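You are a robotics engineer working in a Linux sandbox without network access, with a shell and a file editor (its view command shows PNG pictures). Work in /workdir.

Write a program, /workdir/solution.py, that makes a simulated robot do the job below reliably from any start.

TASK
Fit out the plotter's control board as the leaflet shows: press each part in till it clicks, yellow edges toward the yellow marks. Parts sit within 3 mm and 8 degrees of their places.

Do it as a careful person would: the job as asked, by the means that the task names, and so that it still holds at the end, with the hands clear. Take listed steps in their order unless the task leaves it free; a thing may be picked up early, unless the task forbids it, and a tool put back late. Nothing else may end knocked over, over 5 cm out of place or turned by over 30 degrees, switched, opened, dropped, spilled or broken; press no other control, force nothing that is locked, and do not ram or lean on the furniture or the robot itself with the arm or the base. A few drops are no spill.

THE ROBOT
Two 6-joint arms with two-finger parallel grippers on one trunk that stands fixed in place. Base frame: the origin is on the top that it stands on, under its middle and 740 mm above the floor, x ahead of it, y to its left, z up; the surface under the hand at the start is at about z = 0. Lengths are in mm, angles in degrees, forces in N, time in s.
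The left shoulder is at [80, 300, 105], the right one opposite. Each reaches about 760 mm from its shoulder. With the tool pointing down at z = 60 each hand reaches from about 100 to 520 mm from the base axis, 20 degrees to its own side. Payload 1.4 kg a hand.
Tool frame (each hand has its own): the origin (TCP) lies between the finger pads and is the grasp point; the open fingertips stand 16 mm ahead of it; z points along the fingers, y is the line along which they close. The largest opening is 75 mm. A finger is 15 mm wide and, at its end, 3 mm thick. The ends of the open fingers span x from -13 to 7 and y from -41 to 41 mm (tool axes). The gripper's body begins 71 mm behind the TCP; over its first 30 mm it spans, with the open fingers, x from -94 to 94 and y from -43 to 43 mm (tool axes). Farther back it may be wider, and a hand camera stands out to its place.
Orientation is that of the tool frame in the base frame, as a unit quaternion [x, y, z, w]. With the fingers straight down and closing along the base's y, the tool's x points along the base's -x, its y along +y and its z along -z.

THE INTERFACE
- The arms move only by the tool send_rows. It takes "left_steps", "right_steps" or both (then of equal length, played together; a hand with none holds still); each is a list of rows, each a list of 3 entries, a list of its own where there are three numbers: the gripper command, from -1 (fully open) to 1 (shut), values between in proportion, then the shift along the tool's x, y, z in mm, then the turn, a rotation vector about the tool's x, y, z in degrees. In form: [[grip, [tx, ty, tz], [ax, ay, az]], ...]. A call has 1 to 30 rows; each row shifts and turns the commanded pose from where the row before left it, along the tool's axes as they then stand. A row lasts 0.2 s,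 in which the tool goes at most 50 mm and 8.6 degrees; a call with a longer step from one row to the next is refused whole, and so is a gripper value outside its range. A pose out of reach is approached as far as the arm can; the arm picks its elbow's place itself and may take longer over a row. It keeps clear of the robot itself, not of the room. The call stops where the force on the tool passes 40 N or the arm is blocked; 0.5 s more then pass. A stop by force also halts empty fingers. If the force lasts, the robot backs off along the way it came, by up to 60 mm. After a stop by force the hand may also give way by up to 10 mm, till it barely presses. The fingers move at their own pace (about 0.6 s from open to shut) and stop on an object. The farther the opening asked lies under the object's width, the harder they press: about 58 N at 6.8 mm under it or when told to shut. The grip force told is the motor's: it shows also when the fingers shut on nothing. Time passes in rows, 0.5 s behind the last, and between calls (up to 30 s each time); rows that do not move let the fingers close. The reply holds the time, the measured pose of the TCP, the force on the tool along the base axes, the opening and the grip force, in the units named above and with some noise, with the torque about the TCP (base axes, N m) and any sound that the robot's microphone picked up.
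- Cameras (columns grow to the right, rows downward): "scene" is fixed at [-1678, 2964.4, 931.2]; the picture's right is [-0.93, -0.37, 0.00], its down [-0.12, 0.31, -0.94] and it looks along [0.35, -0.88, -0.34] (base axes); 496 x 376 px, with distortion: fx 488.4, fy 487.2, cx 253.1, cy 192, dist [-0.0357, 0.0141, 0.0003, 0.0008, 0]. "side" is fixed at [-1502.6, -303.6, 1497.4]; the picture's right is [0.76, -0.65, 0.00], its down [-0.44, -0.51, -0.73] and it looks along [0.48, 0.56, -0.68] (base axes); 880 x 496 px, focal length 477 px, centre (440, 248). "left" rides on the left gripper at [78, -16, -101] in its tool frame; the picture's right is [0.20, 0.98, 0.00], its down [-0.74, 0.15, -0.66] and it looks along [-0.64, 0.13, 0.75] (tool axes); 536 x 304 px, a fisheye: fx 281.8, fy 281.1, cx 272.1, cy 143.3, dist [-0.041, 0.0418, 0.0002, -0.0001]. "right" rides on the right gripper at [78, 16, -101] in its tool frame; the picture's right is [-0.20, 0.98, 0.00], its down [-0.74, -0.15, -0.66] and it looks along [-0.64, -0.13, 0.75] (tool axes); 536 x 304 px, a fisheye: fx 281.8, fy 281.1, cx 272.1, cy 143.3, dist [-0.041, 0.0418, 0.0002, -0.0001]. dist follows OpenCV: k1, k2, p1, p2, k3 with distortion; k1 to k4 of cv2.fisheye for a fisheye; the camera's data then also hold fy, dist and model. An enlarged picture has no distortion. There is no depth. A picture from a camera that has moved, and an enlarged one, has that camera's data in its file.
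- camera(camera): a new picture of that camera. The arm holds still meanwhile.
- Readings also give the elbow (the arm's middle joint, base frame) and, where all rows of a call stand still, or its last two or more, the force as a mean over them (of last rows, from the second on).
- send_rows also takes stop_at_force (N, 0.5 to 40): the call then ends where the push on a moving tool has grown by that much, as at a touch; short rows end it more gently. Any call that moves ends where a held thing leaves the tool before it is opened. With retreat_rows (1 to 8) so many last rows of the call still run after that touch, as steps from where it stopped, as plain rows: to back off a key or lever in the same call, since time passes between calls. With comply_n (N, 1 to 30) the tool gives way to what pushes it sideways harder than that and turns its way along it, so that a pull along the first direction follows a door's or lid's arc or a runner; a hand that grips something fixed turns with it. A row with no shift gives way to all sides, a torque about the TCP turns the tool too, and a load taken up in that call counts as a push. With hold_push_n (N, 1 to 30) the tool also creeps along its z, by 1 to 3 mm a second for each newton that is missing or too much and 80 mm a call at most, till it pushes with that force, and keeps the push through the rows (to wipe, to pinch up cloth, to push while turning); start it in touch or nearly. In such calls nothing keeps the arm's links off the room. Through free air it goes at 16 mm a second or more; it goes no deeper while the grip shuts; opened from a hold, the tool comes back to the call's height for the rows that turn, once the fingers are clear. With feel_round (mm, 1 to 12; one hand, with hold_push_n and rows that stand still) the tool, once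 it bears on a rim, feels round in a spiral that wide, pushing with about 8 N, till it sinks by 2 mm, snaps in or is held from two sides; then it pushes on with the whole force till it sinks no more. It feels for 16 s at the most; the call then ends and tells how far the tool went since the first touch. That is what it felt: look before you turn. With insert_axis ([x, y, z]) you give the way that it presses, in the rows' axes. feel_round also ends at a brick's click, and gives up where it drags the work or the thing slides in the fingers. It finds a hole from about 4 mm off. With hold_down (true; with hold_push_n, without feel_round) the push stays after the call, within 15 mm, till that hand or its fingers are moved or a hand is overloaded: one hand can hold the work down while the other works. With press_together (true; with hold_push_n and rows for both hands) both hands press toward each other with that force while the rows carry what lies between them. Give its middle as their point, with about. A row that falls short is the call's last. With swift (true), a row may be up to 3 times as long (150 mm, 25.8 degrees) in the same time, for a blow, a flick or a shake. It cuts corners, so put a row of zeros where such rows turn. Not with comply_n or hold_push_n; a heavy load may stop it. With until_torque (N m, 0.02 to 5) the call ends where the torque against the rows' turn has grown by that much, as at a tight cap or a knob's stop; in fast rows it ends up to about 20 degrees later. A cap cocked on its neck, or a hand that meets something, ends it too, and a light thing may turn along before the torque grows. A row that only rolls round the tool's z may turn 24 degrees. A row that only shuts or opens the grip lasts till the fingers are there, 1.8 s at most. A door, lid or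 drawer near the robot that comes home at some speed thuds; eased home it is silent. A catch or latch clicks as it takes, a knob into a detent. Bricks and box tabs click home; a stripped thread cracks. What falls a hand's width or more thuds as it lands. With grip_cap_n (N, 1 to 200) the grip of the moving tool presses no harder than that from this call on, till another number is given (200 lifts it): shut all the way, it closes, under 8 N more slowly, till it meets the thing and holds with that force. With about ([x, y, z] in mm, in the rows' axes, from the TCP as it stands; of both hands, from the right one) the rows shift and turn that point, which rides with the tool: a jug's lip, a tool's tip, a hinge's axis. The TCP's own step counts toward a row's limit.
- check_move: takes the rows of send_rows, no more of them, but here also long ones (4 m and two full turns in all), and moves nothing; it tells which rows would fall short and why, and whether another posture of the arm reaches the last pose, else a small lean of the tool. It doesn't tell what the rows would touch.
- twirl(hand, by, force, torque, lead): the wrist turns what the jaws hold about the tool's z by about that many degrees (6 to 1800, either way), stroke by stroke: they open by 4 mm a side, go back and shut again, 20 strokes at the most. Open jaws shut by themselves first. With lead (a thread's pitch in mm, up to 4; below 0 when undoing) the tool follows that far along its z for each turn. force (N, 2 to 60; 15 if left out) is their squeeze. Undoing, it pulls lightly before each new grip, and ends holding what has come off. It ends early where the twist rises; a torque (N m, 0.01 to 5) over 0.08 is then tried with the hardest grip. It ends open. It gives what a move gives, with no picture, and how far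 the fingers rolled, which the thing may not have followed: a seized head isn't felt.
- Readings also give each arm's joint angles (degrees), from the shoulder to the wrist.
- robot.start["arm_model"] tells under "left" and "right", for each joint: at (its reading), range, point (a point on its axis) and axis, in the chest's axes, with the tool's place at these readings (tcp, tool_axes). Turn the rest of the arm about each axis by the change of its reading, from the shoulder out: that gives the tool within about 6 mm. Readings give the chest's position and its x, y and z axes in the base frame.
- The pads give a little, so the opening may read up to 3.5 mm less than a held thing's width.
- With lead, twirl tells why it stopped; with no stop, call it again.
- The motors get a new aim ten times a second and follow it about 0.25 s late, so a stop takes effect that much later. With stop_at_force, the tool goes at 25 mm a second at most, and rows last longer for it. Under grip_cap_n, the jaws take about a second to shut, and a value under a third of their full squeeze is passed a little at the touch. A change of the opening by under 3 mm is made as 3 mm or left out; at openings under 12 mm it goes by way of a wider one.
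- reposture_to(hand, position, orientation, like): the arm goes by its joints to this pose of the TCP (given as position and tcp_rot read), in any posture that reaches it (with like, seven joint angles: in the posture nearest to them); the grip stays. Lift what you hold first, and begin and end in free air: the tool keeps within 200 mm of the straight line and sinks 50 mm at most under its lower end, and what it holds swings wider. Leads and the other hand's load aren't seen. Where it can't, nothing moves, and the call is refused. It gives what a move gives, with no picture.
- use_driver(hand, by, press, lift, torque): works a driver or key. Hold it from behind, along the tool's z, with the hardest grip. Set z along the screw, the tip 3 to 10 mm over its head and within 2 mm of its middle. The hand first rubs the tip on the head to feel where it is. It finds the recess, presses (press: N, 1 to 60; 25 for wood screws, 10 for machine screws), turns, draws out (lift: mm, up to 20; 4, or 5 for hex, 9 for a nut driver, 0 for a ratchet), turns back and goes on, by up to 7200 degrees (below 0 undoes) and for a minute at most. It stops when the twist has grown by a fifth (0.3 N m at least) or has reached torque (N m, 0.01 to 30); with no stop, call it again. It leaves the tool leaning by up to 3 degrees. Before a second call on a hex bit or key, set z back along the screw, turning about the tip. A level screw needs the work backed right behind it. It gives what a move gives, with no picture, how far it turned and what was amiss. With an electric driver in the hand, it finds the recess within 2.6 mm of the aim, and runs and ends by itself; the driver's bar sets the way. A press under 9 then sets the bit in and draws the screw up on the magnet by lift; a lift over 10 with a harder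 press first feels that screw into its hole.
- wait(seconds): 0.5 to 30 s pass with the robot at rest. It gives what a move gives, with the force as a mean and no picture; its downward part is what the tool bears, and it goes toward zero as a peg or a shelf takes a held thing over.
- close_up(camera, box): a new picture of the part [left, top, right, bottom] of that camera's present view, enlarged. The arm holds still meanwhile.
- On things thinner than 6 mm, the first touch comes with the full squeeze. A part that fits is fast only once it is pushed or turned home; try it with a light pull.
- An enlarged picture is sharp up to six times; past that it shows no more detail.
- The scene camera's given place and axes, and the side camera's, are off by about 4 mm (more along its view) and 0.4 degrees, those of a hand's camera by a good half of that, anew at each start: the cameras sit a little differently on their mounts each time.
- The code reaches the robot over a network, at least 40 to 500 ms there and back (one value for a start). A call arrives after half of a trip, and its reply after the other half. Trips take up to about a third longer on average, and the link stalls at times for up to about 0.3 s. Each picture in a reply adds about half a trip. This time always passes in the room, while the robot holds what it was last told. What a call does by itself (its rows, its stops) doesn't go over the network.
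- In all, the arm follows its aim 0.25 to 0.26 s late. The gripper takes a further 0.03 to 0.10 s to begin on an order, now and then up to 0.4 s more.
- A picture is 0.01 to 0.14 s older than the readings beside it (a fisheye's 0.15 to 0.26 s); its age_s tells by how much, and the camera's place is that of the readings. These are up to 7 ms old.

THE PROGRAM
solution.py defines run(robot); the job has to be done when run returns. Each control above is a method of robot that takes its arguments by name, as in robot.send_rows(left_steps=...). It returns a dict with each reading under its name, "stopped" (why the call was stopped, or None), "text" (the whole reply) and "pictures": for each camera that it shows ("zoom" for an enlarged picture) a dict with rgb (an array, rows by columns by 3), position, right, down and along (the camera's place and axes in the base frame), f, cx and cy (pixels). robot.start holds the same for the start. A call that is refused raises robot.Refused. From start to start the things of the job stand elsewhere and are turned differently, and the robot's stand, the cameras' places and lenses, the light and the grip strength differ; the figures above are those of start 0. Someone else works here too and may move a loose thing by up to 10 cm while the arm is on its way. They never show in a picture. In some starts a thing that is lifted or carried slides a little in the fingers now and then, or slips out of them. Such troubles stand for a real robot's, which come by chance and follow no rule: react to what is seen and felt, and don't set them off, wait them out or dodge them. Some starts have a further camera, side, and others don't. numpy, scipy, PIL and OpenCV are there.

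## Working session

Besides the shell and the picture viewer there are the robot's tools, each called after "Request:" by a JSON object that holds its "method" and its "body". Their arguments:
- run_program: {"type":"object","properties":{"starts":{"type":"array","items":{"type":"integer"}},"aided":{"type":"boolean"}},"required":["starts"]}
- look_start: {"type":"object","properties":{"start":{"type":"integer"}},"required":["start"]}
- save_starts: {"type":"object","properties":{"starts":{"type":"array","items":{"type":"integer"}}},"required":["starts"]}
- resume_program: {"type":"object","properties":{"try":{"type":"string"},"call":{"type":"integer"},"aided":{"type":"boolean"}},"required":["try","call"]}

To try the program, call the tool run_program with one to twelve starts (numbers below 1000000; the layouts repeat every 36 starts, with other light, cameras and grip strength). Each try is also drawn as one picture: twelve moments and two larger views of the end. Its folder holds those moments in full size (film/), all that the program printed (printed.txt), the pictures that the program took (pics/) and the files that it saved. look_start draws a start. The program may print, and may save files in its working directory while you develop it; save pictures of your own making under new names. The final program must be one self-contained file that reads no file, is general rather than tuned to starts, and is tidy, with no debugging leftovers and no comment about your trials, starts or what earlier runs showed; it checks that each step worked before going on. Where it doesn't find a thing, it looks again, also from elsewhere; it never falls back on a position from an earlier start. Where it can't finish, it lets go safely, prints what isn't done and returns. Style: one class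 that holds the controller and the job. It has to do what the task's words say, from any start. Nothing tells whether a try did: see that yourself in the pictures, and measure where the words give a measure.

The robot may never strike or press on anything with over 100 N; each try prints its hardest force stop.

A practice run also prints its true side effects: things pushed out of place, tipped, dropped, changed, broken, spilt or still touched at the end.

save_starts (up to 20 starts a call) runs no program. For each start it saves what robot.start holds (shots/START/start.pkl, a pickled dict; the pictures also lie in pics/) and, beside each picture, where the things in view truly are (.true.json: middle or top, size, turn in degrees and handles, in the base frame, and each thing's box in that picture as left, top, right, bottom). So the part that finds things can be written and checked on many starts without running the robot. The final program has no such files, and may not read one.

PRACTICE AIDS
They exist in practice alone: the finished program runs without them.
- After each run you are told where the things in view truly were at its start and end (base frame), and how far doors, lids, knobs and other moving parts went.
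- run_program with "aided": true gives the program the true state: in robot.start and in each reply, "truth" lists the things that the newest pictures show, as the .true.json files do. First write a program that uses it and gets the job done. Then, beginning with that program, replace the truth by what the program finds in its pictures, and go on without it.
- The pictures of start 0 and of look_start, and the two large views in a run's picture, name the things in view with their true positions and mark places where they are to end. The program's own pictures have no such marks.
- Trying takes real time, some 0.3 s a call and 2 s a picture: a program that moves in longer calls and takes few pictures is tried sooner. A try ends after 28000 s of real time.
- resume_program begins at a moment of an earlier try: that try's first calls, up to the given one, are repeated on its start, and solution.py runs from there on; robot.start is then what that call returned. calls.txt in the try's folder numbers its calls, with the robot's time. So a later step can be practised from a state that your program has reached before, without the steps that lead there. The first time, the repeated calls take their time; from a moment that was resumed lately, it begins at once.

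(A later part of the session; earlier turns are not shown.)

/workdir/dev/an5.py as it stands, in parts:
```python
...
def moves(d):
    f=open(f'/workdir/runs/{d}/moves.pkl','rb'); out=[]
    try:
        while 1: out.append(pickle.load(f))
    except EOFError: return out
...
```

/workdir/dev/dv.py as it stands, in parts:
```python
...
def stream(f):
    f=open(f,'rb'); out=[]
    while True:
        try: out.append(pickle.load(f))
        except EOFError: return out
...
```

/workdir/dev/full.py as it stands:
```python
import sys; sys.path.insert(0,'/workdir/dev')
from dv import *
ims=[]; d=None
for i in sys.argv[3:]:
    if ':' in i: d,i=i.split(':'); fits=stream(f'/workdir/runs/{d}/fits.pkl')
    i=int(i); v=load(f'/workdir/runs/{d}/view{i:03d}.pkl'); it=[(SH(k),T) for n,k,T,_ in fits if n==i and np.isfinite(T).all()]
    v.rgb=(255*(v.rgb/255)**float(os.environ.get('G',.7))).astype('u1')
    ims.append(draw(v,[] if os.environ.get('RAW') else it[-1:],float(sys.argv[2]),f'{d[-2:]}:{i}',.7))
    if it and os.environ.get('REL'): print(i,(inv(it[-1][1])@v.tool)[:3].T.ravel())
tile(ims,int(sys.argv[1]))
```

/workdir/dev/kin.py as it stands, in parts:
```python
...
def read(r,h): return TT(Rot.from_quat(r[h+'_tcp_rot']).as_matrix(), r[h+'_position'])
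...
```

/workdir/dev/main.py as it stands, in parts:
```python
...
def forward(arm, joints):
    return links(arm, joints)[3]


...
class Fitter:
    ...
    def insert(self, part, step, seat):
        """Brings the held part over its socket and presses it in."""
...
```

```bash
cd /workdir/dev; cat /tmp/j1.py; cat > /tmp/jl.py <<'E'
import glob,re,os
for d in sorted(glob.glob('/workdir/runs/04[1-4]_start*'),key=lambda d:(int(d.split('start')[1]),d)):
    L=open(d+'/log.txt').read().split('\n'); J=[]
    for l in L:
        m=re.match(r'\[(\d+) .*?\]   jam (\w+ ?\w*) \[(.*?)\] (-?\d+) out (\S+)',l)
        if m: J.append((int(m[1]),m[2].strip(),[float(x) for x in m[3].split()],int(m[4]),float(m[5])))
    groups=[]
    for j in J:
        g=next((g for g in groups if g[-1][1]==j[1] and abs(g[-1][2][0]-j[2][0])+abs(g[-1][2][1]-j[2][1])<22),None)
        if g: g.append(j)
        else: groups.append([j])
    if groups: print(os.path.basename(d),' | '.join(f"{g[0][1]} {g[0][2]} {g[0][3]} out {g[0][4]}->{g[-1][4]} n{len(g)} {g[-1][0]-g[0][0]}s" for g in groups))
E
python3 /tmp/jl.py; grep -h " jam \|stroke\|SETBACK" ../runs/044_start25/log.txt | cut -c1-105 | head -60
```

```text
import sys; sys.path.insert(0,'/workdir/dev')
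from tp import *
import main
def maps(solids):
    board=board_shape(); tall=(board.high[:,2]>7)&(board.low[:,2]==0)&(board.axis<0)
    return gap_map(solids,2.4),gap_map([*map(cuboid,board.low[tall],board.high[tall])],3)
solids=board_shape().solids
ob,so=maps(solids)
def PT(x,y,a): return shift(x,y,0)@turn(2,a)
def st(T): return '(%.1f %.1f %.0f)'%(*T[:2,3],twist(T)[2])
if __name__=='__main__':
  for P in ((-75.6,35.1,-7),(-75,31,-15),(-64.1,24,-30)):
    T=PT(*P); rim=contour(part_shape('controller'))
    L,b,k,r,ps=strokes('controller',T,ob,so); print(P,len(L),'space now %.1f'%ob(carry(T,rim)).min())
    if len(L):
      sp=ob(carry(ps,rim)).min(1)
      for i in np.argsort(r+np.maximum(2-sp,0)**2.5)[:8]: print('   ',L[i,:2,1],'brace %.0f back %.0f risk %.1f'%(b[i],k[i],r[i]),st(ps[i]),'space %.1f'%sp[i])
    t=time.time(); s=next(first_strokes('controller',T,solids,np.zeros((0,4,4))),None); print(s and st(s.end),time.time()-t)
041_start0 display [-10.2, 80.4] -23 out 9.7->0.3 n4 1085s
041_start1 controller [37.6, 52.4] 127 out 41.8->2.9 n11 2902s
041_start2 motor plug [-62.7, -12.5] -152 out 59.9->6.2 n14 2600s | stepper [-17.3, -23.8] 160 out 62.2->7.3 n14 4634s
041_start3 motor plug [91.3, -18.2] 117 out 28.5->8.2 n21 2371s
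042_start3 motor plug [92.0, -18.4] 117 out 27.9->7.8 n21 1757s
043_start3 motor plug [91.6, -18.2] 117 out 28.2->22.4 n2 150s
041_start5 motor plug [-2.0, 27.9] -31 out 54.8->4.8 n22 4646s
041_start7 power plug [16.0, 66.0] -109 out 14.8->6.4 n6 986s
042_start7 power plug [15.7, 66.0] -109 out 14.8->4.7 n5 729s
041_start8 motor plug [-12.1, 71.0] 117 out 14.2->14.2 n1 0s
042_start8 motor plug [-12.0, 70.9] 117 out 14.3->6.8 n11 5297s | motor plug [-38.5, 31.7] 5 out 47.4->26.2 n16 3437s
041_start10 controller [-71.9, 79.4] -93 out 14.1->5.1 n4 1164s | motor plug [3.1, -15.1] 169 out 65.0->3.5 n26 5288s
042_start10 controller [-72.2, 79.0] -94 out 14.6->5.4 n4 947s | motor plug [3.2, -15.1] 169 out 64.9->5.7 n28 4719s
041_start11 display [121.6, 57.6] 30 out 5.1->5.1 n1 0s
042_start14 motor plug [74.2, -8.2] -137 out 47.6->5.2 n11 1631s
043_start14 motor plug [73.9, -8.0] -137 out 47.9->47.9 n1 0s
042_start15 display [-8.4, 75.5] -142 out 15.1->6.5 n11 861s
042_start17 display [-88.0, -76.0] -27 out 14.4->-1.5 n4 841s | motor plug [39.0, 68.3] 50 out 16.3->5.5 n4 411s | power plug [77.7, 16.7] 49 out 40.5->4.8 n13 3495s | motor plug [-66.4, -21.0] -8 out 56.3->6.3 n11 1825s
042_start18 motor plug [-19.1, -43.6] 156 out 38.4->5.1 n8 1020s
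042_start19 stepper [-58.2, -1.7] -137 out 65.5->51.6 n8 1824s
043_start19 stepper [-24.2, -50.9] 138 out 35.4->35.4 n1 0s
044_start21 stepper [36.5, -28.7] -67 out 56.1->4.7 n12 2976s
044_start23 controller [54.8, 79.3] 49 out 14.5->5.6 n5 685s | motor plug [39.1, -54.3] -160 out 27.1->3.9 n8 1069s | controller [89.6, 96.5] 63 out -1.8->-8.0 n2 127s
044_start24 motor plug [89.8, 52.1] 125 out 30.9->6.6 n46 6257s
044_start25 motor plug [59.4, -39.2] -2 out 39.3->7.1 n8 1495s | controller [-64.1, 24.0] -30 out 67.0->50.0 n52 3599s
044_start26 stepper [35.2, -26.8] -107 out 57.3->2.0 n14 3262s
044_start27 stepper [-55.8, 31.7] -36 out 54.7->3.2 n23 5833s
044_start31 motor plug [35.4, 39.5] 97 out 45.6->4.7 n9 1428s
[233 c107 v47]   jam motor plug [ 59.4 -39.2] -2 out 39.3 fit 0.77 col 0.73 yel 104 sh 0.96 n313 d[-1  1 
[233 c107 v47]     stroke [-0. -1.] brace -42.3 back -6.8 ('left', np.float64(18.0))
[420 c131 v49]   jam motor plug [ 59.  -44.3] 0 out 33.9 fit 0.82 col 0.67 yel 76 sh 0.95 n225 d[0 1 0] t
[420 c131 v49]     stroke [-0. -1.] brace -48.0 back -6.5 ('left', np.float64(24.0))
[879 c166 v51]   jam motor plug [ 59.1 -49.7] 1 out 28.7 fit 0.82 col 0.72 yel 78 sh 0.95 n225 d[0 1 0] t
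[879 c166 v51]     stroke [-0. -1.] brace -53.1 back -6.6 ('right', np.float64(29.0))
[1072 c195 v53]   jam motor plug [ 59.1 -55.3] 1 out 23.0 fit 0.83 col 0.70 yel 83 sh 0.94 n219 d[-1  1  
[1072 c195 v53]     stroke [-0. -1.] brace -58.1 back -6.6 ('right', np.float64(34.0))
[1258 c223 v55]   jam motor plug [ 59.1 -61.1] 1 out 17.3 fit 0.83 col 0.70 yel 84 sh 0.94 n219 d[-1  1  
[1258 c223 v55]     stroke [-0. -1.] brace -64.1 back -6.6 ('right', np.float64(40.0))
[1442 c250 v57]   jam motor plug [ 59.1 -66.6] 1 out 11.6 fit 0.84 col 0.67 yel 83 sh 0.93 n216 d[0 1 0] 
[1442 c250 v57]     stroke [-0. -1.] brace -70.1 back -6.6 ('right', np.float64(46.0))
[1602 c281 v61]   jam motor plug [ 59.1 -68.4] 0 out 9.8 fit 0.83 col 0.59 yel 62 sh 0.88 n216 d[0 1 0] t
[1602 c281 v61]     stroke [ 0.1 -1. ] brace -71.4 back -6.9 ('right', np.float64(47.0))
[1728 c307 v63]   jam motor plug [ 58.2 -71.9] 5 out 7.1 fit 0.84 col 0.60 yel 77 sh 0.81 n172 d[0 1 0] t
[1728 c307 v63]     stroke [-0. -1.] brace -75.6 back -7.1 ('right', np.float64(53.5))
[1846 c341 v70]   jam controller [-64.1  24. ] -30 out 67.0 fit 0.74 col -0.11 yel 51 sh 0.72 n350 d[0 1 
[1846 c341 v70]     stroke [0.1 1. ] brace -53.8 back -15.3 ('left', np.float64(23.5))
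[2196 c375 v72]   jam controller [-64.3  28.3] -26 out 61.8 fit 0.81 col 0.78 yel 99 sh 0.94 n340 d[0 2 1
[2196 c375 v72]     stroke [-0.3 -1. ] brace 37.7 back -10.8 ('left', np.float64(56.0))
[2598 c411 v74]   jam controller [-65.3  25.1] -23 out 64.4 fit 0.76 col 0.68 yel 83 sh 0.98 n402 d[0 1 0
[2598 c411 v74]     stroke [-0.1  1. ] brace -57.0 back -18.5 ('left', np.float64(21.0))
[2906 c442 v76]   jam controller [-64.7  28.5] -20 out 60.0 fit 0.82 col 0.74 yel 95 sh 0.92 n360 d[-1  1
[2906 c442 v76]     stroke [-0.9 -0.5] brace 29.9 back -14.6 ('left', np.float64(49.5))
[3208 c469 v77]   SETBACK Setback('the controller does not yield') ['ease']
[3208 c470 v78]   jam controller [-65.2  27.5] -20 out 61.1 fit 0.79 col 0.66 yel 90 sh 0.98 n397 d[0 2 0
[3208 c470 v78]     stroke [-0.3  1. ] brace -60.3 back -19.8 ('left', np.float64(25.5))
[3581 c504 v80]   jam controller [-65.4  31.1] -15 out 56.3 fit 0.82 col 0.66 yel 91 sh 0.90 n367 d[-1  2
[3581 c504 v80]     stroke [-1.  -0.3] brace -65.1 back -23.6 ('left', np.float64(26.5))
[3921 c536 v82]   jam controller [-69.8  30. ] -16 out 57.8 fit 0.79 col 0.49 yel 85 sh 1.00 n419 d[-1  1
[3921 c536 v82]     stroke [-1.   0.3] brace -71.7 back -22.2 ('left', np.float64(34.5))
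[4255 c563 v84]   jam controller [-75.  31.] -15 out 56.2 fit 0.76 col 0.56 yel 83 sh 0.90 n369 d[-1  1  
[4255 c563 v84]     stroke [-0.6  0.8] brace 31.2 back -23.3 ('left', np.float64(64.5))
[4809 c603 v86]   jam controller [-75.6  35.1] -7 out 50.1 fit 0.72 col 0.61 yel 95 sh 0.97 n332 d[-1  2 
[4809 c603 v86]   SETBACK Setback('the controller is jammed in the board') ['ease', 'next_stroke']
[4809 c604 v87]   jam controller [-75.6  35.1] -7 out 50.1 fit 0.72 col 0.67 yel 102 sh 0.97 n332 d[-1  2
[4809 c604 v87]   SETBACK Setback('the controller is jammed in the board') ['ease', 'next_stroke']
[4809 c605 v88]   jam controller [-75.5  35.1] -7 out 50.1 fit 0.72 col 0.66 yel 100 sh 0.97 n333 d[-1  2
[4809 c605 v88]   SETBACK Setback('the controller is jammed in the board') ['ease', 'next_stroke']
[4809 c606 v89]   jam controller [-75.6  35.1] -7 out 50.1 fit 0.72 col 0.57 yel 91 sh 0.97 n332 d[-1  2 
[4809 c606 v89]   SETBACK Setback('the controller is jammed in the board') ['ease', 'next_stroke']
[4809 c607 v90]   jam controller [-75.5  35.1] -7 out 50.1 fit 0.72 col 0.60 yel 96 sh 0.97 n334 d[-1  2 
[4809 c607 v90]   SETBACK Setback('the controller is jammed in the board') ['ease', 'next_stroke']
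[4809 c608 v91]   jam controller [-75.6  35.1] -7 out 50.1 fit 0.73 col 0.59 yel 93 sh 0.97 n334 d[-1  2 
[4809 c608 v91]   SETBACK Setback('the controller is jammed in the board') ['ease', 'next_stroke']
[4809 c609 v92]   jam controller [-75.6  35.1] -7 out 50.1 fit 0.72 col 0.59 yel 94 sh 0.97 n334 d[-1  2 
[4809 c609 v92]   SETBACK Setback('the controller is jammed in the board') ['ease', 'next_stroke']
[4809 c610 v93]   jam controller [-75.6  35.1] -7 out 50.1 fit 0.73 col 0.68 yel 101 sh 0.97 n332 d[-1  2
[4809 c610 v93]   SETBACK Setback('the controller is jammed in the board') ['ease', 'next_stroke']
[4809 c611 v94]   jam controller [-75.6  35.1] -7 out 50.1 fit 0.72 col 0.61 yel 94 sh 0.97 n334 d[-1  2 
[4809 c611 v94]   SETBACK Setback('the controller is jammed in the board') ['ease', 'next_stroke']
[4809 c612 v95]   jam controller [-75.5  35.2] -7 out 49.9 fit 0.73 col 0.66 yel 100 sh 0.97 n337 d[0 2 0
[4809 c612 v95]   SETBACK Setback('the controller is jammed in the board') ['ease', 'next_stroke']
[4809 c613 v96]   jam controller [-75.5  35.2] -7 out 50.0 fit 0.73 col 0.67 yel 101 sh 0.97 n335 d[0 2 0
[4809 c613 v96]   SETBACK Setback('the controller is jammed in the board') ['ease', 'next_stroke']
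[4809 c614 v97]   jam controller [-75.6  35.1] -7 out 50.1 fit 0.72 col 0.61 yel 97 sh 0.97 n332 d[-1  2 
[4809 c614 v97]   SETBACK Setback('the controller is jammed in the board') ['ease', 'next_stroke']
[4809 c615 v98]   jam controller [-75.5  35.1] -7 out 50.0 fit 0.72 col 0.63 yel 98 sh 0.97 n334 d[-1  2 
[4809 c615 v98]   SETBACK Setback('the controller is jammed in the board') ['ease', 'next_stroke']
[4809 c616 v99]   jam controller [-75.5  35.1] -7 out 50.1 fit 0.73 col 0.64 yel 100 sh 0.97 n334 d[-1  2
```

```bash
cd /workdir/dev; RAW=1 python3 full.py 3 0.75 044_start25:70 80 86; cp /tmp/a.png /tmp/b.png; grep -h " jam \|stroke\|SETBACK" ../runs/044_start24/log.txt | cut -c1-92 | sed -n 1,130p | awk '{$2="";$3="";print}' | cut -c1-80 | paste - - | head -50
```

```text
[220   jam motor plug [89.8 52.1] 125 out 30.9 fit 0.84 col 0.63 yel 85 sh 0.99 	[220   stroke [0.9 0.4] brace -78.9 back -7.4 ('right', np.float64(56.5))
[348   jam motor plug [93.9 54.2] 120 out 26.2 fit 0.88 col 0.82 yel 68 sh 0.91 	[348   stroke [1. 0.1] brace -70.7 back -10.2 ('right', np.float64(45.5))
[502   jam motor plug [98.4 54.6] 112 out 20.7 fit 0.88 col 0.81 yel 66 sh 0.93 	[502   stroke [ 1. -0.] brace -24.7 back -10.2 ('right', np.float64(0.0))
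[661   jam motor plug [102.5 54.3] 103 out 15.3 fit 0.89 col 0.79 yel 67 sh 0.89	[661   stroke [ 1. -0.1] brace -28.1 back -9.6 ('right', np.float64(1.0))
[819   jam motor plug [106.9 54. ] 94 out 9.4 fit 0.89 col 0.80 yel 73 sh 0.91 n	[819   stroke [ 1. -0.] brace -33.5 back -7.0 ('right', np.float64(9.0))
[853   SETBACK Setback('the motor plug does not yield') ['ease']	[856   jam motor plug [107.6 53.9] 93 out 8.7 fit 0.88 col 0.53 yel 98 sh 0.95 n
[856   stroke [ 1. -0.3] brace -31.5 back -8.0 ('right', np.float64(6.0))	[889   SETBACK Setback('the motor plug does not yield') ['ease']
[893   jam motor plug [107.6 54. ] 94 out 8.7 fit 0.86 col 0.51 yel 107 sh 0.99 	[893   stroke [1. 0.1] brace -33.2 back -6.7 ('right', np.float64(9.0))
[927   SETBACK Setback('the motor plug does not yield') ['ease']	[931   jam motor plug [107.6 53.7] 93 out 8.6 fit 0.88 col 0.72 yel 91 sh 0.91 n
[931   stroke [ 1. -0.] brace -34.2 back -6.7 ('right', np.float64(10.0))	[960   SETBACK Setback('the motor plug does not yield') ['ease']
[965   jam motor plug [107.5 53.9] 94 out 8.8 fit 0.83 col 0.47 yel 99 sh 0.98 n	[965   stroke [0.9 0.4] brace -31.5 back -8.0 ('right', np.float64(3.5))
[1071   jam motor plug [108.9 53.8] 101 out 8.5 fit 0.84 col 0.44 yel 100 sh 1.0	[1071   stroke [ 1. -0.1] brace -34.8 back -9.3 ('right', np.float64(8.0))
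[1107   SETBACK Setback('the motor plug does not yield') ['ease']	[1111   jam motor plug [108.9 53.5] 101 out 8.6 fit 0.85 col 0.54 yel 78 sh 0.94
[1111   stroke [ 1. -0.] brace -34.9 back -8.4 ('right', np.float64(9.0))	[1182   jam motor plug [108.8 53.5] 101 out 8.7 fit 0.87 col 0.55 yel 97 sh 0.98
[1182   stroke [1. 0.1] brace -34.4 back -6.9 ('right', np.float64(10.0))	[1263   jam motor plug [108.6 53.6] 101 out 8.9 fit 0.89 col 0.74 yel 52 sh 0.90
[1263   stroke [ 1. -0.] brace -34.8 back -7.3 ('right', np.float64(10.0))	[1405   jam motor plug [109.5 53.1] 104 out 8.5 fit 0.86 col 0.70 yel 98 sh 0.99
[1405   stroke [ 1. -0.] brace -35.5 back -9.0 ('right', np.float64(9.0))	[1476   jam motor plug [109.5 53. ] 104 out 8.4 fit 0.88 col 0.64 yel 95 sh 0.98
[1476   stroke [ 1. -0.3] brace -33.5 back -9.0 ('right', np.float64(7.0))	[1510   SETBACK Setback('the motor plug does not yield') ['ease']
[1514   jam motor plug [109.6 52.7] 104 out 8.4 fit 0.82 col 0.61 yel 71 sh 0.95	[1514   stroke [ 1. -0.1] brace -35.6 back -10.1 ('right', np.float64(5.5))
[1544   SETBACK Setback('the motor plug does not yield') ['ease']	[1548   jam motor plug [109.6 52.9] 104 out 8.4 fit 0.86 col 0.42 yel 104 sh 1.0
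[1548   stroke [1. 0.3] brace -34.0 back -6.5 ('right', np.float64(7.5))	[1615   jam motor plug [109. 52.5] 104 out 9.0 fit 0.89 col 0.77 yel 75 sh 0.95
[1615   stroke [ 1. -0.] brace -35.0 back -7.5 ('right', np.float64(10.0))	[1805   SETBACK Setback('the motor plug does not yield') ['ease']
[1807   jam motor plug [109.1 52.5] 104 out 8.9 fit 0.89 col 0.78 yel 65 sh 0.93	[1807   stroke [-1. 0.1] brace 51.1 back -10.4 ('right', np.float64(71.5))
[1959   jam motor plug [104.6 54.3] 95 out 11.8 fit 0.88 col 0.79 yel 69 sh 0.91	[1959   stroke [0.7 0.7] brace -65.0 back -11.5 ('right', np.float64(36.0))
[2088   jam motor plug [107.8 55.9] 95 out 8.8 fit 0.85 col 0.74 yel 97 sh 0.95	[2088   stroke [0.7 0.7] brace -69.2 back -10.7 ('right', np.float64(41.0))
[2107   SETBACK Setback('the fingers do not get down beside the part') ['ease']	[2111   jam motor plug [107.9 56. ] 95 out 8.7 fit 0.82 col 0.59 yel 92 sh 0.98
[2111   stroke [0.9 0.4] brace -32.1 back -7.6 ('right', np.float64(4.5))	[2219   jam motor plug [108.3 55.8] 101 out 9.2 fit 0.92 col 0.81 yel 47 sh 0.88
[2219   stroke [1. 0.1] brace -34.7 back -7.2 ('right', np.float64(7.5))	[2304   jam motor plug [108.9 55.5] 101 out 8.6 fit 0.90 col 0.65 yel 74 sh 0.96
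[2304   stroke [0.7 0.7] brace -68.3 back -9.8 ('right', np.float64(43.5))	[2332   SETBACK Setback('the fingers do not get down beside the part') ['ease']
[2336   jam motor plug [108.5 55.5] 101 out 9.0 fit 0.91 col 0.77 yel 65 sh 0.92	[2336   stroke [1. 0.1] brace -34.2 back -6.7 ('right', np.float64(12.5))
[2356   SETBACK Setback('the fingers do not get down beside the part') ['ease']	[2359   jam motor plug [108.3 55.6] 101 out 9.2 fit 0.92 col 0.77 yel 71 sh 0.94
[2359   stroke [-1. 0.] brace 50.1 back -8.4 ('right', np.float64(68.5))	[2548   jam motor plug [103.2 56. ] 92 out 12.7 fit 0.88 col 0.78 yel 70 sh 0.92
[2548   stroke [0.6 0.8] brace -64.2 back -12.7 ('right', np.float64(34.0))	[2735   jam motor plug [105.7 56.5] 95 out 10.9 fit 0.80 col 0.74 yel 87 sh 0.91
[2735   stroke [0.9 0.4] brace -29.1 back -7.6 ('right', np.float64(1.5))	[2836   jam motor plug [108.3 56. ] 99 out 8.9 fit 0.94 col 0.73 yel 74 sh 0.99
[2836   stroke [1. 0.1] brace -34.4 back -6.9 ('right', np.float64(10.0))	[2919   jam motor plug [107.8 55.8] 100 out 9.5 fit 0.88 col 0.65 yel 47 sh 0.84
[2919   stroke [1. 0.3] brace -33.7 back -7.2 ('right', np.float64(6.5))	[3003   jam motor plug [108.5 56.2] 101 out 9.1 fit 0.92 col 0.80 yel 46 sh 0.89
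[3003   stroke [0.7 0.7] brace -69.3 back -9.8 ('right', np.float64(44.5))	[3087   jam motor plug [108.5 55.5] 102 out 9.1 fit 0.90 col 0.65 yel 45 sh 0.83
[3087   stroke [1. 0.1] brace -34.2 back -6.7 ('right', np.float64(10.0))	[3166   jam motor plug [108.2 55.8] 103 out 9.6 fit 0.84 col 0.82 yel 56 sh 0.87
[3166   stroke [-1. 0.1] brace 49.2 back -10.3 ('right', np.float64(69.5))	[3326   jam motor plug [104. 56.3] 92 out 11.9 fit 0.89 col 0.79 yel 67 sh 0.92
[3326   stroke [0.9 0.4] brace -27.6 back -8.1 ('right', np.float64(0.0))	[3454   jam motor plug [105.7 56.1] 97 out 11.1 fit 0.80 col 0.78 yel 82 sh 0.94
[3454   stroke [-1. -0.1] brace 47.5 back -7.0 ('right', np.float64(64.5))	[3639   jam motor plug [101.8 54.7] 99 out 15.4 fit 0.89 col 0.79 yel 69 sh 0.8
[3639   stroke [-1. 0.1] brace 42.8 back -9.7 ('right', np.float64(62.5))	[3829   jam motor plug [97.9 56.2] 92 out 18.1 fit 0.85 col 0.77 yel 75 sh 0.95
[3829   stroke [0.6 0.8] brace -62.2 back -12.7 ('right', np.float64(34.5))	[4019   jam motor plug [98.7 59.8] 96 out 18.1 fit 0.82 col 0.76 yel 80 sh 0.94
[4019   stroke [1. 0.1] brace -76.0 back -6.5 ('right', np.float64(54.5))	[4203   SETBACK Setback('the motor plug does not yield') ['ease']
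[4203   jam motor plug [100.5 59.8] 98 out 16.5 fit 0.88 col 0.81 yel 67 sh 0.9	[4203   stroke [0.9 0.5] brace -25.7 back -8.2 ('right', np.float64(0.0))
[4388   jam motor plug [102.5 60.5] 112 out 16.6 fit 0.85 col 0.78 yel 65 sh 0.	[4388   stroke [1. 0.1] brace -79.5 back -9.0 ('right', np.float64(53.0))
[4638   jam motor plug [102.9 59.4] 109 out 15.8 fit 0.89 col 0.78 yel 67 sh 0.	[4638   stroke [ 1. -0.] brace -28.9 back -9.4 ('right', np.float64(2.0))
[4866   jam motor plug [102.8 58. ] 108 out 15.7 fit 0.86 col 0.75 yel 89 sh 0.	[4866   stroke [1. 0.3] brace -29.2 back -6.7 ('right', np.float64(5.0))
[5569   SETBACK Setback('the part is not where it was') ['ease', 'sight_jam']	[5574   jam motor plug [106.7 59.3] 133 out 14.9 fit 0.73 col 0.67 yel 72 sh 0.
[5574   stroke [0.7 0.7] brace -69.3 back -6.8 ('right', np.float64(47.5))	[5857   SETBACK Setback('the motor plug does not yield') ['ease']
```

View /tmp/b.png

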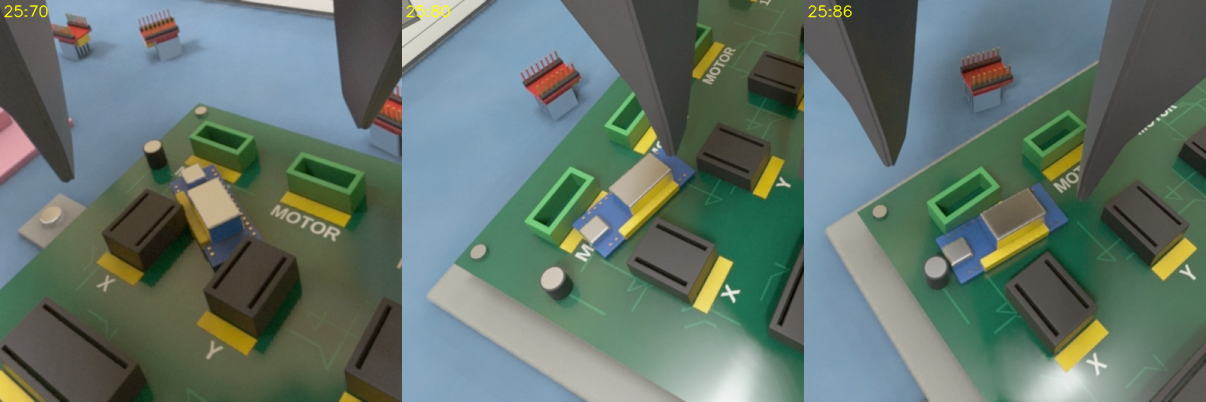

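```bash
cd /workdir/dev; awk '/^\[661 /,/^\[1107 /' ../runs/044_start24/log.txt | grep -v STEP | sed 's/np.float64//g' | cut -c1-130 | head -60; cat > /tmp/mv.py <<'E'
import sys; sys.path.insert(0,'/workdir/dev')
from tp import *
d,a,b=sys.argv[1],float(sys.argv[2]),float(sys.argv[3]); h=sys.argv[4]
for c,name,k,r,cmd in stream(f'/workdir/runs/{d}/moves.pkl'):
    if a<=r['time']<=b: print(c,'%.1f'%r['time'],name,(k.get(h+'_steps') or [[None]])[-1][0],np.array(r[h+'_position']),r[h+'_width'],r[h+'_gripper_force'],r[h+'_force'],r['stopped'])
E
python3 /tmp/mv.py 044_start24 835 856 right
```

```text
[661 c179 v50]   jam motor plug [102.5  54.3] 103 out 15.3 fit 0.89 col 0.79 yel 67 sh 0.89 n212 d[-8  1  0] tilt 0 yaw 13.0
[661 c179 v50]     stroke [ 1.  -0.1] brace -28.1 back -9.6 ('right', (1.0))
[682 c195 v51]     bear [ -0.  -0. -12.] [-0.1 -0.1 -2.4] [1.0, 1.1, 11.3]
[682 c196 v51]   >> right hand out of reach, approached as far as the arm can: row 1 (row 1: the arm can't take that pose from thi
[691 c197 v51]       wait [(75.1, (226.6), -0.3), (10.1, (33.5), 2.3)]
[722 c198 v51]       wait [(75.1, (226.6), 0.7), (12.2, (33.6), 1.3)]
[753 c199 v51]       wait [(75.1, (226.6), 0.0), (13.3, (33.8), 2.4)]
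[784 c200 v51]       wait [(75.1, (226.6), -0.5), (14.8, (33.9), 2.2)]
[814 c201 v51]       wait [(75.1, (226.6), -0.3), (16.5, (36.7), 1.2)]
[819 c206 v52]   jam motor plug [106.9  54. ] 94 out 9.4 fit 0.89 col 0.80 yel 73 sh 0.91 n216 d[-9  1  2] tilt 3 yaw 4.0
[819 c206 v52]     stroke [ 1. -0.] brace -33.5 back -7.0 ('right', (9.0))
[841 c223 v53]     bear [ -0.  -0. -12.] [ 0.5 -0.7 -2.8] [-3.2, -0.6, 9.0]
[849 c225 v53]       wait [(75.1, (226.6), 0.1), (31.6, (41.4), 3.9)]
[853 c228 v53]   SETBACK Setback('the motor plug does not yield') ['ease']
[853 c229 v54] examine [370. -76.  22.] ['motor plug'] best 1.23 motor plug [370 -77  21] up[ 0. -0.  1.] low 8.0 y1.0 | d[-9  0  
[856 c231 v55]   study ok motor plug [370 -77  20] up[ 0.  -0.1  1. ] low 7.2 y2.5 | d[-9  0  0] tilt 3 yaw 4.0
[856 c232 v56]   jam motor plug [107.6  53.9] 93 out 8.7 fit 0.88 col 0.53 yel 98 sh 0.95 n358 d[-9  1  2] tilt 3 yaw 4.0
[856 c232 v56]     stroke [ 1.  -0.3] brace -31.5 back -8.0 ('right', (6.0))
[879 c247 v57]     bear [ -0.  -0. -12.] [ 0.4 -1.  -2.8] [-0.9, -0.4, 10.6]
[879 c248 v57]   >> right hand out of reach, approached as far as the arm can: row 1 (row 1: the arm can't take that pose from thi
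[885 c249 v57]       wait [(75.1, (226.6), 0.7), (29.0, (40.5), 1.7)]
[889 c252 v57]   SETBACK Setback('the motor plug does not yield') ['ease']
[889 c253 v58] examine [370. -76.  22.] ['motor plug'] best 1.24 motor plug [370 -76  21] up[ 0.  -0.1  1. ] low 8.1 y1.0 | d[-9  
[893 c255 v59]   study ok motor plug [369 -77  20] up[ 0.  -0.1  1. ] low 8.0 y2.5 | d[-10   0   0] tilt 3 yaw 4.0
[893 c256 v60]   jam motor plug [107.6  54. ] 94 out 8.7 fit 0.86 col 0.51 yel 107 sh 0.99 n348 d[-9  1  2] tilt 3 yaw 4.0
[893 c256 v60]     stroke [1.  0.1] brace -33.2 back -6.7 ('right', (9.0))
[917 c273 v61]     bear [ -0.  -0. -12.] [ 0.5 -0.  -2.3] [0.5, -0.1, 10.3]
[924 c275 v61]       wait [(75.1, (226.6), -0.7), (32.2, (41.3), 4.3)]
[927 c278 v61]   SETBACK Setback('the motor plug does not yield') ['ease']
[927 c279 v62] examine [370. -76.  22.] ['motor plug'] best 1.23 motor plug [371 -77  20] up[ 0. -0.  1.] low 7.6 y1.0 | d[-8  0  
[931 c281 v63]   study ok motor plug [371 -77  20] up[ 0.  -0.1  1. ] low 7.4 y2.5 | d[-8  0  0] tilt 3 yaw 4.0
[931 c282 v64]   jam motor plug [107.6  53.7] 93 out 8.6 fit 0.88 col 0.72 yel 91 sh 0.91 n344 d[-9  1  2] tilt 3 yaw 4.0
[931 c282 v64]     stroke [ 1. -0.] brace -34.2 back -6.7 ('right', (10.0))
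[948 c293 v65]     bear [ -0.  -0. -12.] [ 0.7 -0.7 -2.8] [-0.7, -0.8, 10.2]
[957 c295 v65]       wait [(75.1, (226.6), 0.8), (33.3, (41.4), 3.8)]
[960 c298 v65]   SETBACK Setback('the motor plug does not yield') ['ease']
[960 c299 v66] examine [370. -76.  22.] ['motor plug'] best 1.22 motor plug [371 -76  21] up[ 0. -0.  1.] low 8.4 y1.0 | d[-8  1  
[965 c301 v67]   study ok motor plug [369 -78  20] up[ 0.  -0.1  1. ] low 8.1 y2.5 | d[-10  -1   0] tilt 3 yaw 4.0
[965 c302 v68]   jam motor plug [107.5  53.9] 94 out 8.8 fit 0.83 col 0.47 yel 99 sh 0.98 n357 d[-9  1  2] tilt 3 yaw 4.0
[965 c302 v68]     stroke [0.9 0.4] brace -31.5 back -8.0 ('right', (3.5))
[990 c319 v69]     bear [ -0.  -0. -12.] [ 0.3  1.6 -3.6] [-0.6, -0.2, 10.4]
[999 c321 v69]       wait [(75.1, (226.6), -0.7), (18.3, (40.7), 0.9)]
[1030 c322 v69]       wait [(75.1, (226.6), -1.3), (19.4, (41.1), 4.9)]
[1060 c323 v69]       wait [(75.1, (226.6), -1.1), (29.6, (41.5), 2.7)]
[1066 c328 v70] examine [375. -87.  22.] ['motor plug'] best 1.19 motor plug [370 -78  21] up[ 0. -0.  1.] low 8.9 y1.0 | d[-9  0 
[1071 c330 v71]   study ok motor plug [369 -79  21] up[ 0. -0.  1.] low 8.8 y2.5 | d[-10  -1   1] tilt 2 yaw 11.0
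[1071 c331 v72]   jam motor plug [108.9  53.8] 101 out 8.5 fit 0.84 col 0.44 yel 100 sh 1.00 n357 d[-9  0  2] tilt 2 yaw 11.0
[1071 c331 v72]     stroke [ 1.  -0.1] brace -34.8 back -9.3 ('right', (8.0))
[1094 c347 v73]     bear [ -0.  -0. -12.] [ 0.1 -1.  -2.5] [-2.6, -1.7, 9.7]
[1094 c348 v73]   >> right hand out of reach, approached as far as the arm can: row 1 (row 1: the arm can't take that pose from th
[1103 c349 v73]       wait [(75.1, (226.6), -0.3), (34.8, (38.7), 2.1)]
[1107 c352 v73]   SETBACK Setback('the motor plug does not yield') ['ease']
218 835.1 send_rows 0.76 [374.9 -47.2  35.5] 9.6 0.0 [-2.2, -1.8, -0.9] None
219 836.3 send_rows 0.76 [375.2 -47.1  35.9] 9.6 0.0 [0.2, 0.1, 0.5] None
220 837.5 send_rows 0.76 [374.7 -46.3  36.3] 9.6 0.1 [4.2, 2.6, 0.5] None
221 838.6 send_rows 0.76 [375.  -46.9  36.1] 9.6 0.1 [3.8, 2.8, 1.1] None
222 839.8 send_rows 0.76 [373.5 -47.6  36.3] 9.6 0.1 [-0.5, -0.4, 0.1] None
223 841.3 send_rows 0.76 [374.  -48.3  33.4] 9.6 0.1 [-3.2, -0.6, 9.0] None
224 846.3 send_rows 0.1466666666666666 [375.8 -41.9  44.4] 31.6 0.2 [1.1, 0.7, 3.0] None
225 849.0 wait None [375.8 -41.9  44.4] 31.6 0.3 [-0.6, 1.4, 3.9] None
226 850.0 reposture_to None [375.7 -41.2  45.3] 31.6 0.1 [3.6, 2.9, 0.9] None
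227 850.9 send_rows 0.31733333333333325 [375.1 -40.9  45.3] 25.5 0.1 [-0.5, -0.5, 0.0] None
228 852.6 send_rows 0.31733333333333325 [374.6 -41.2  90.3] 25.5 0.0 [-5.5, -3.4, -2.1] None
```

```bash
cd /workdir/dev; cat > /tmp/mv2.py <<'E'
import sys; sys.path.insert(0,'/workdir/dev')
from tp import *
for d in sys.argv[1:]:
    M=stream(f'/workdir/runs/{d}/moves.pkl'); out=[]
    for i,(c,name,k,r,cmd) in enumerate(M):
        if name=='wait' and k['seconds']==2:
            s=M[i-1]; b=M[i-2]; h=[x for x in s[2] if x.endswith('_steps')][0][:-6]
            j=i
            while j+1<len(M) and M[j+1][1]=='wait': j+=1
            e=M[j][3]; aim=(1-s[2][h+'_steps'][0][0])/2*75
            deep=forward(NOMINAL[h],s[4][h])[:3,3]-b[3][h+'_position']
            out.append('%5.0f %s w %.1f>%.1f>%.1f aim %.0f dt %.1f Fz %.0f>%.0f>%.0f dz %.1f %.1f deep %s n%d %s'%(r['time'],h[0],b[3][h+'_width'],r[h+'_width'],e[h+'_width'],aim,s[3]['time']-b[3]['time'],b[3][h+'_force'][2],r[h+'_force'][2],e[h+'_force'][2],r[h+'_position'][2]-b[3][h+'_position'][2],e[h+'_position'][2]-b[3][h+'_position'][2],deep.round(),j-i,'OOR' if 'out of reach' in s[3]['text'] else ''))
    print(d); print('\n'.join(out[:int(os.environ.get('N',12))]))
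E
python3 /tmp/mv2.py 044_start24 044_start25 044_start31 044_start21; python3 - <<'E'
import sys; sys.path.insert(0,'/workdir/dev')
from tp import *
M=stream('/workdir/runs/044_start24/moves.pkl')
for c,name,k,r,cmd in M:
    if c in(196,224): print(k,r['text'][-420:])
E
```

```text
044_start24
  252 r w 56.0>62.3>67.3 aim 75 dt 6.1 Fz 11>3>2 dz 3.2 4.1 deep [ -0.  -2. -28.] n3 
  376 r w 45.2>52.2>58.0 aim 66 dt 6.1 Fz 12>1>2 dz 3.0 3.8 deep [  1.  -5. -29.] n4 
  533 r w 0.0>5.8>11.6 aim 20 dt 6.2 Fz 12>2>2 dz 2.1 2.4 deep [ -1.  -6. -28.] n4 
  691 r w 0.0>10.1>16.5 aim 24 dt 6.2 Fz 11>2>1 dz 2.4 5.6 deep [ -0.  -7. -28.] n4 OOR
  849 r w 9.6>31.6>31.6 aim 32 dt 5.0 Fz 9>4>4 dz 11.0 11.0 deep [ -0.  -5. -27.] n0 
  885 r w 5.2>29.0>29.0 aim 29 dt 3.3 Fz 11>2>2 dz 10.3 10.3 deep [ -1.  -7. -28.] n0 OOR
  924 r w 8.1>32.2>32.2 aim 32 dt 3.4 Fz 10>4>4 dz 10.7 10.7 deep [  0.  -4. -28.] n0 
  957 r w 10.1>33.3>33.3 aim 33 dt 6.2 Fz 10>4>4 dz 10.9 10.9 deep [ -1.  -5. -27.] n0 
  999 r w 4.6>18.3>29.6 aim 29 dt 6.2 Fz 10>1>3 dz 9.6 10.7 deep [  0.  -4. -26.] n2 
 1103 r w 9.0>34.8>34.8 aim 35 dt 6.3 Fz 10>2>2 dz 8.3 8.3 deep [ -0.  -6. -28.] n0 OOR
 1144 r w 9.9>18.6>35.7 aim 36 dt 6.1 Fz 12>4>3 dz 7.8 8.5 deep [ -0.  -5. -28.] n1 
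 1217 r w 9.9>19.1>32.8 aim 33 dt 6.1 Fz 10>4>4 dz 7.0 10.8 deep [ -0.  -4. -28.] n1 
044_start25
  263 l w 17.7>26.7>32.1 aim 41 dt 5.7 Fz 11>12>13 dz 0.3 0.9 deep [ -6.   1. -24.] n5 
  446 l w 23.1>32.5>37.7 aim 47 dt 5.6 Fz 12>13>13 dz 0.5 1.1 deep [ -6.   1. -24.] n14 
  916 r w 28.6>37.7>43.4 aim 52 dt 6.0 Fz 9>2>2 dz 2.5 3.4 deep [ -4.  -1. -25.] n5 
 1101 r w 34.3>43.4>49.0 aim 57 dt 6.1 Fz 8>1>2 dz 2.0 2.7 deep [ -3.  -1. -25.] n5 
 1286 r w 40.0>49.0>54.6 aim 63 dt 6.1 Fz 11>1>2 dz 2.0 2.7 deep [ -3.  -1. -26.] n5 
 1471 r w 45.6>54.6>68.5 aim 69 dt 6.1 Fz 10>2>1 dz 2.3 7.3 deep [ -4.   0. -25.] n4 
 1632 r w 46.6>54.9>60.5 aim 70 dt 6.1 Fz 11>2>3 dz 2.3 4.5 deep [ -5.  -1. -26.] n3 
 1754 r w 54.6>60.4>74.5 aim 75 dt 6.1 Fz 9>2>4 dz 2.0 4.6 deep [ -3.  -0. -25.] n3 
 1886 l w 23.8>34.3>39.3 aim 44 dt 5.6 Fz 10>10>12 dz 0.3 0.7 deep [ -9.   1. -17.] n10 
 2226 l w 56.3>43.2>40.0 aim 34 dt 5.6 Fz 4>5>6 dz -0.7 -0.6 deep [ -5.   1. -11.] n12 
 2627 l w 20.9>33.8>38.8 aim 44 dt 5.7 Fz 12>12>12 dz 0.1 0.3 deep [ -6.  -0. -17.] n9 
 2929 l w 49.6>36.0>34.9 aim 30 dt 1.1 Fz 3>3>4 dz 0.0 0.1 deep [-2.  3. -6.] n9 
044_start31
  258 l w 37.8>44.9>50.2 aim 58 dt 5.8 Fz 11>12>11 dz 0.7 1.4 deep [-13.   0. -17.] n5 
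  439 l w 39.2>50.4>55.9 aim 65 dt 5.7 Fz 12>12>11 dz 0.5 1.4 deep [-14.   0. -18.] n5 
  620 l w 13.0>21.8>26.8 aim 36 dt 5.8 Fz 11>9>9 dz 0.4 0.7 deep [-10.  -2. -18.] n5 
  801 l w 17.8>27.1>32.1 aim 42 dt 5.8 Fz 10>10>8 dz 0.4 0.8 deep [-10.  -2. -19.] n5 
  981 l w 23.1>32.3>37.6 aim 47 dt 5.8 Fz 9>10>10 dz 0.5 1.0 deep [-10.  -2. -19.] n5 
 1163 l w 31.7>37.6>42.9 aim 53 dt 5.8 Fz 11>10>10 dz 0.1 0.8 deep [-10.  -2. -19.] n5 
 1346 l w 33.9>43.1>48.6 aim 58 dt 5.8 Fz 10>10>10 dz 0.5 1.0 deep [-10.  -2. -19.] n5 
 1528 l w 36.5>48.0>53.7 aim 62 dt 5.8 Fz 10>10>11 dz 0.4 1.0 deep [ -9.  -2. -20.] n4 
 1679 l w 34.5>46.2>61.4 aim 62 dt 5.7 Fz 10>11>9 dz 0.7 2.4 deep [-14.  -2. -20.] n1 
044_start21
  426 l w 4.9>12.9>18.2 aim 26 dt 5.6 Fz 11>12>11 dz 0.3 0.8 deep [ -5.  -0. -25.] n9 
  738 l w 10.3>18.6>23.6 aim 31 dt 5.6 Fz 12>12>11 dz 0.4 1.0 deep [ -4.   0. -25.] n8 
 1018 l w 14.4>22.8>28.1 aim 36 dt 5.7 Fz 12>13>13 dz 0.4 1.2 deep [ -5.   1. -25.] n8 
 1288 l w 22.0>28.5>33.8 aim 41 dt 5.7 Fz 12>11>12 dz 0.3 1.0 deep [ -4.   1. -25.] n9 
 1586 l w 27.7>33.4>38.4 aim 47 dt 5.6 Fz 10>11>14 dz 0.3 1.0 deep [ -5.   0. -25.] n9 
 1892 l w 22.4>30.8>36.1 aim 43 dt 6.1 Fz 12>1>1 dz 1.4 2.1 deep [ -1.   1. -23.] n11 
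 2261 l w 33.1>41.8>47.1 aim 56 dt 5.7 Fz 11>12>13 dz 0.3 1.8 deep [ -6.   1. -25.] n7 
 2506 l w 37.2>46.4>52.1 aim 60 dt 5.7 Fz 10>12>12 dz 0.3 1.6 deep [ -5.   2. -24.] n9 
 2814 l w 41.8>51.7>57.4 aim 65 dt 5.7 Fz 9>11>11 dz 0.9 2.4 deep [ -6.   1. -24.] n10 
 3148 l w 47.5>57.0>61.2 aim 70 dt 5.7 Fz 10>11>4 dz 0.8 5.2 deep [ -6.   1. -24.] n2 
 3241 r w 42.9>52.4>57.8 aim 63 dt 5.7 Fz 10>11>11 dz 0.6 1.1 deep [ -5.  -2. -25.] n4 
 3396 r w 45.6>57.0>72.2 aim 73 dt 5.7 Fz 11>13>13 dz 0.8 1.1 deep [ -8.  -3. -24.] n3 
{'right_steps': [[0.36, [0.0, 0.0, 0.0], [0.0, 0.0, 0.0]]]}  0.0
right_joint angles: [33.9, 36.7, 0.0, 76.2, 64.1, 87.8, 39.4]
right_elbow: [208.0, -200.9, 317.0]
right hand out of reach, approached as far as the arm can: row 1 (row 1: the arm can't take that pose from this posture; short by 0.0 mm and 3.0 degrees)
right joints allow a turn about the tool's z of: [70.0, -160.0]
chest position: [-0.1, -0.0, 105.2]
chest axes: [[1.0, 0.0, 0.0], [0.0, 1.0, 0.0], [0.0, 0.0, 1.0]]
{'right_steps': [[0.1466666666666666, [0.0, 0.0, 0.0], [0.0, 0.0, 0.0]]]} 0.049, 0.018]
right_force: [1.1, 0.7, 3.0]
right_mean force: [1.07, 0.01, 3.53]
right_ft_torque: [0.02, 0.03, 0.06]
right_width: 31.6
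right_gripper_force: 0.2
right_joint angles: [34.4, 35.4, 0.0, 76.4, 63.4, 86.5, 33.8]
right_elbow: [202.9, -202.0, 320.0]
right joints allow a turn about the tool's z of: [80.0, -160.0]
chest position: [-0.1, -0.0, 105.2]
chest axes: [[1.0, 0.0, 0.0], [0.0, 1.0, 0.0], [0.0, 0.0, 1.0]]
```

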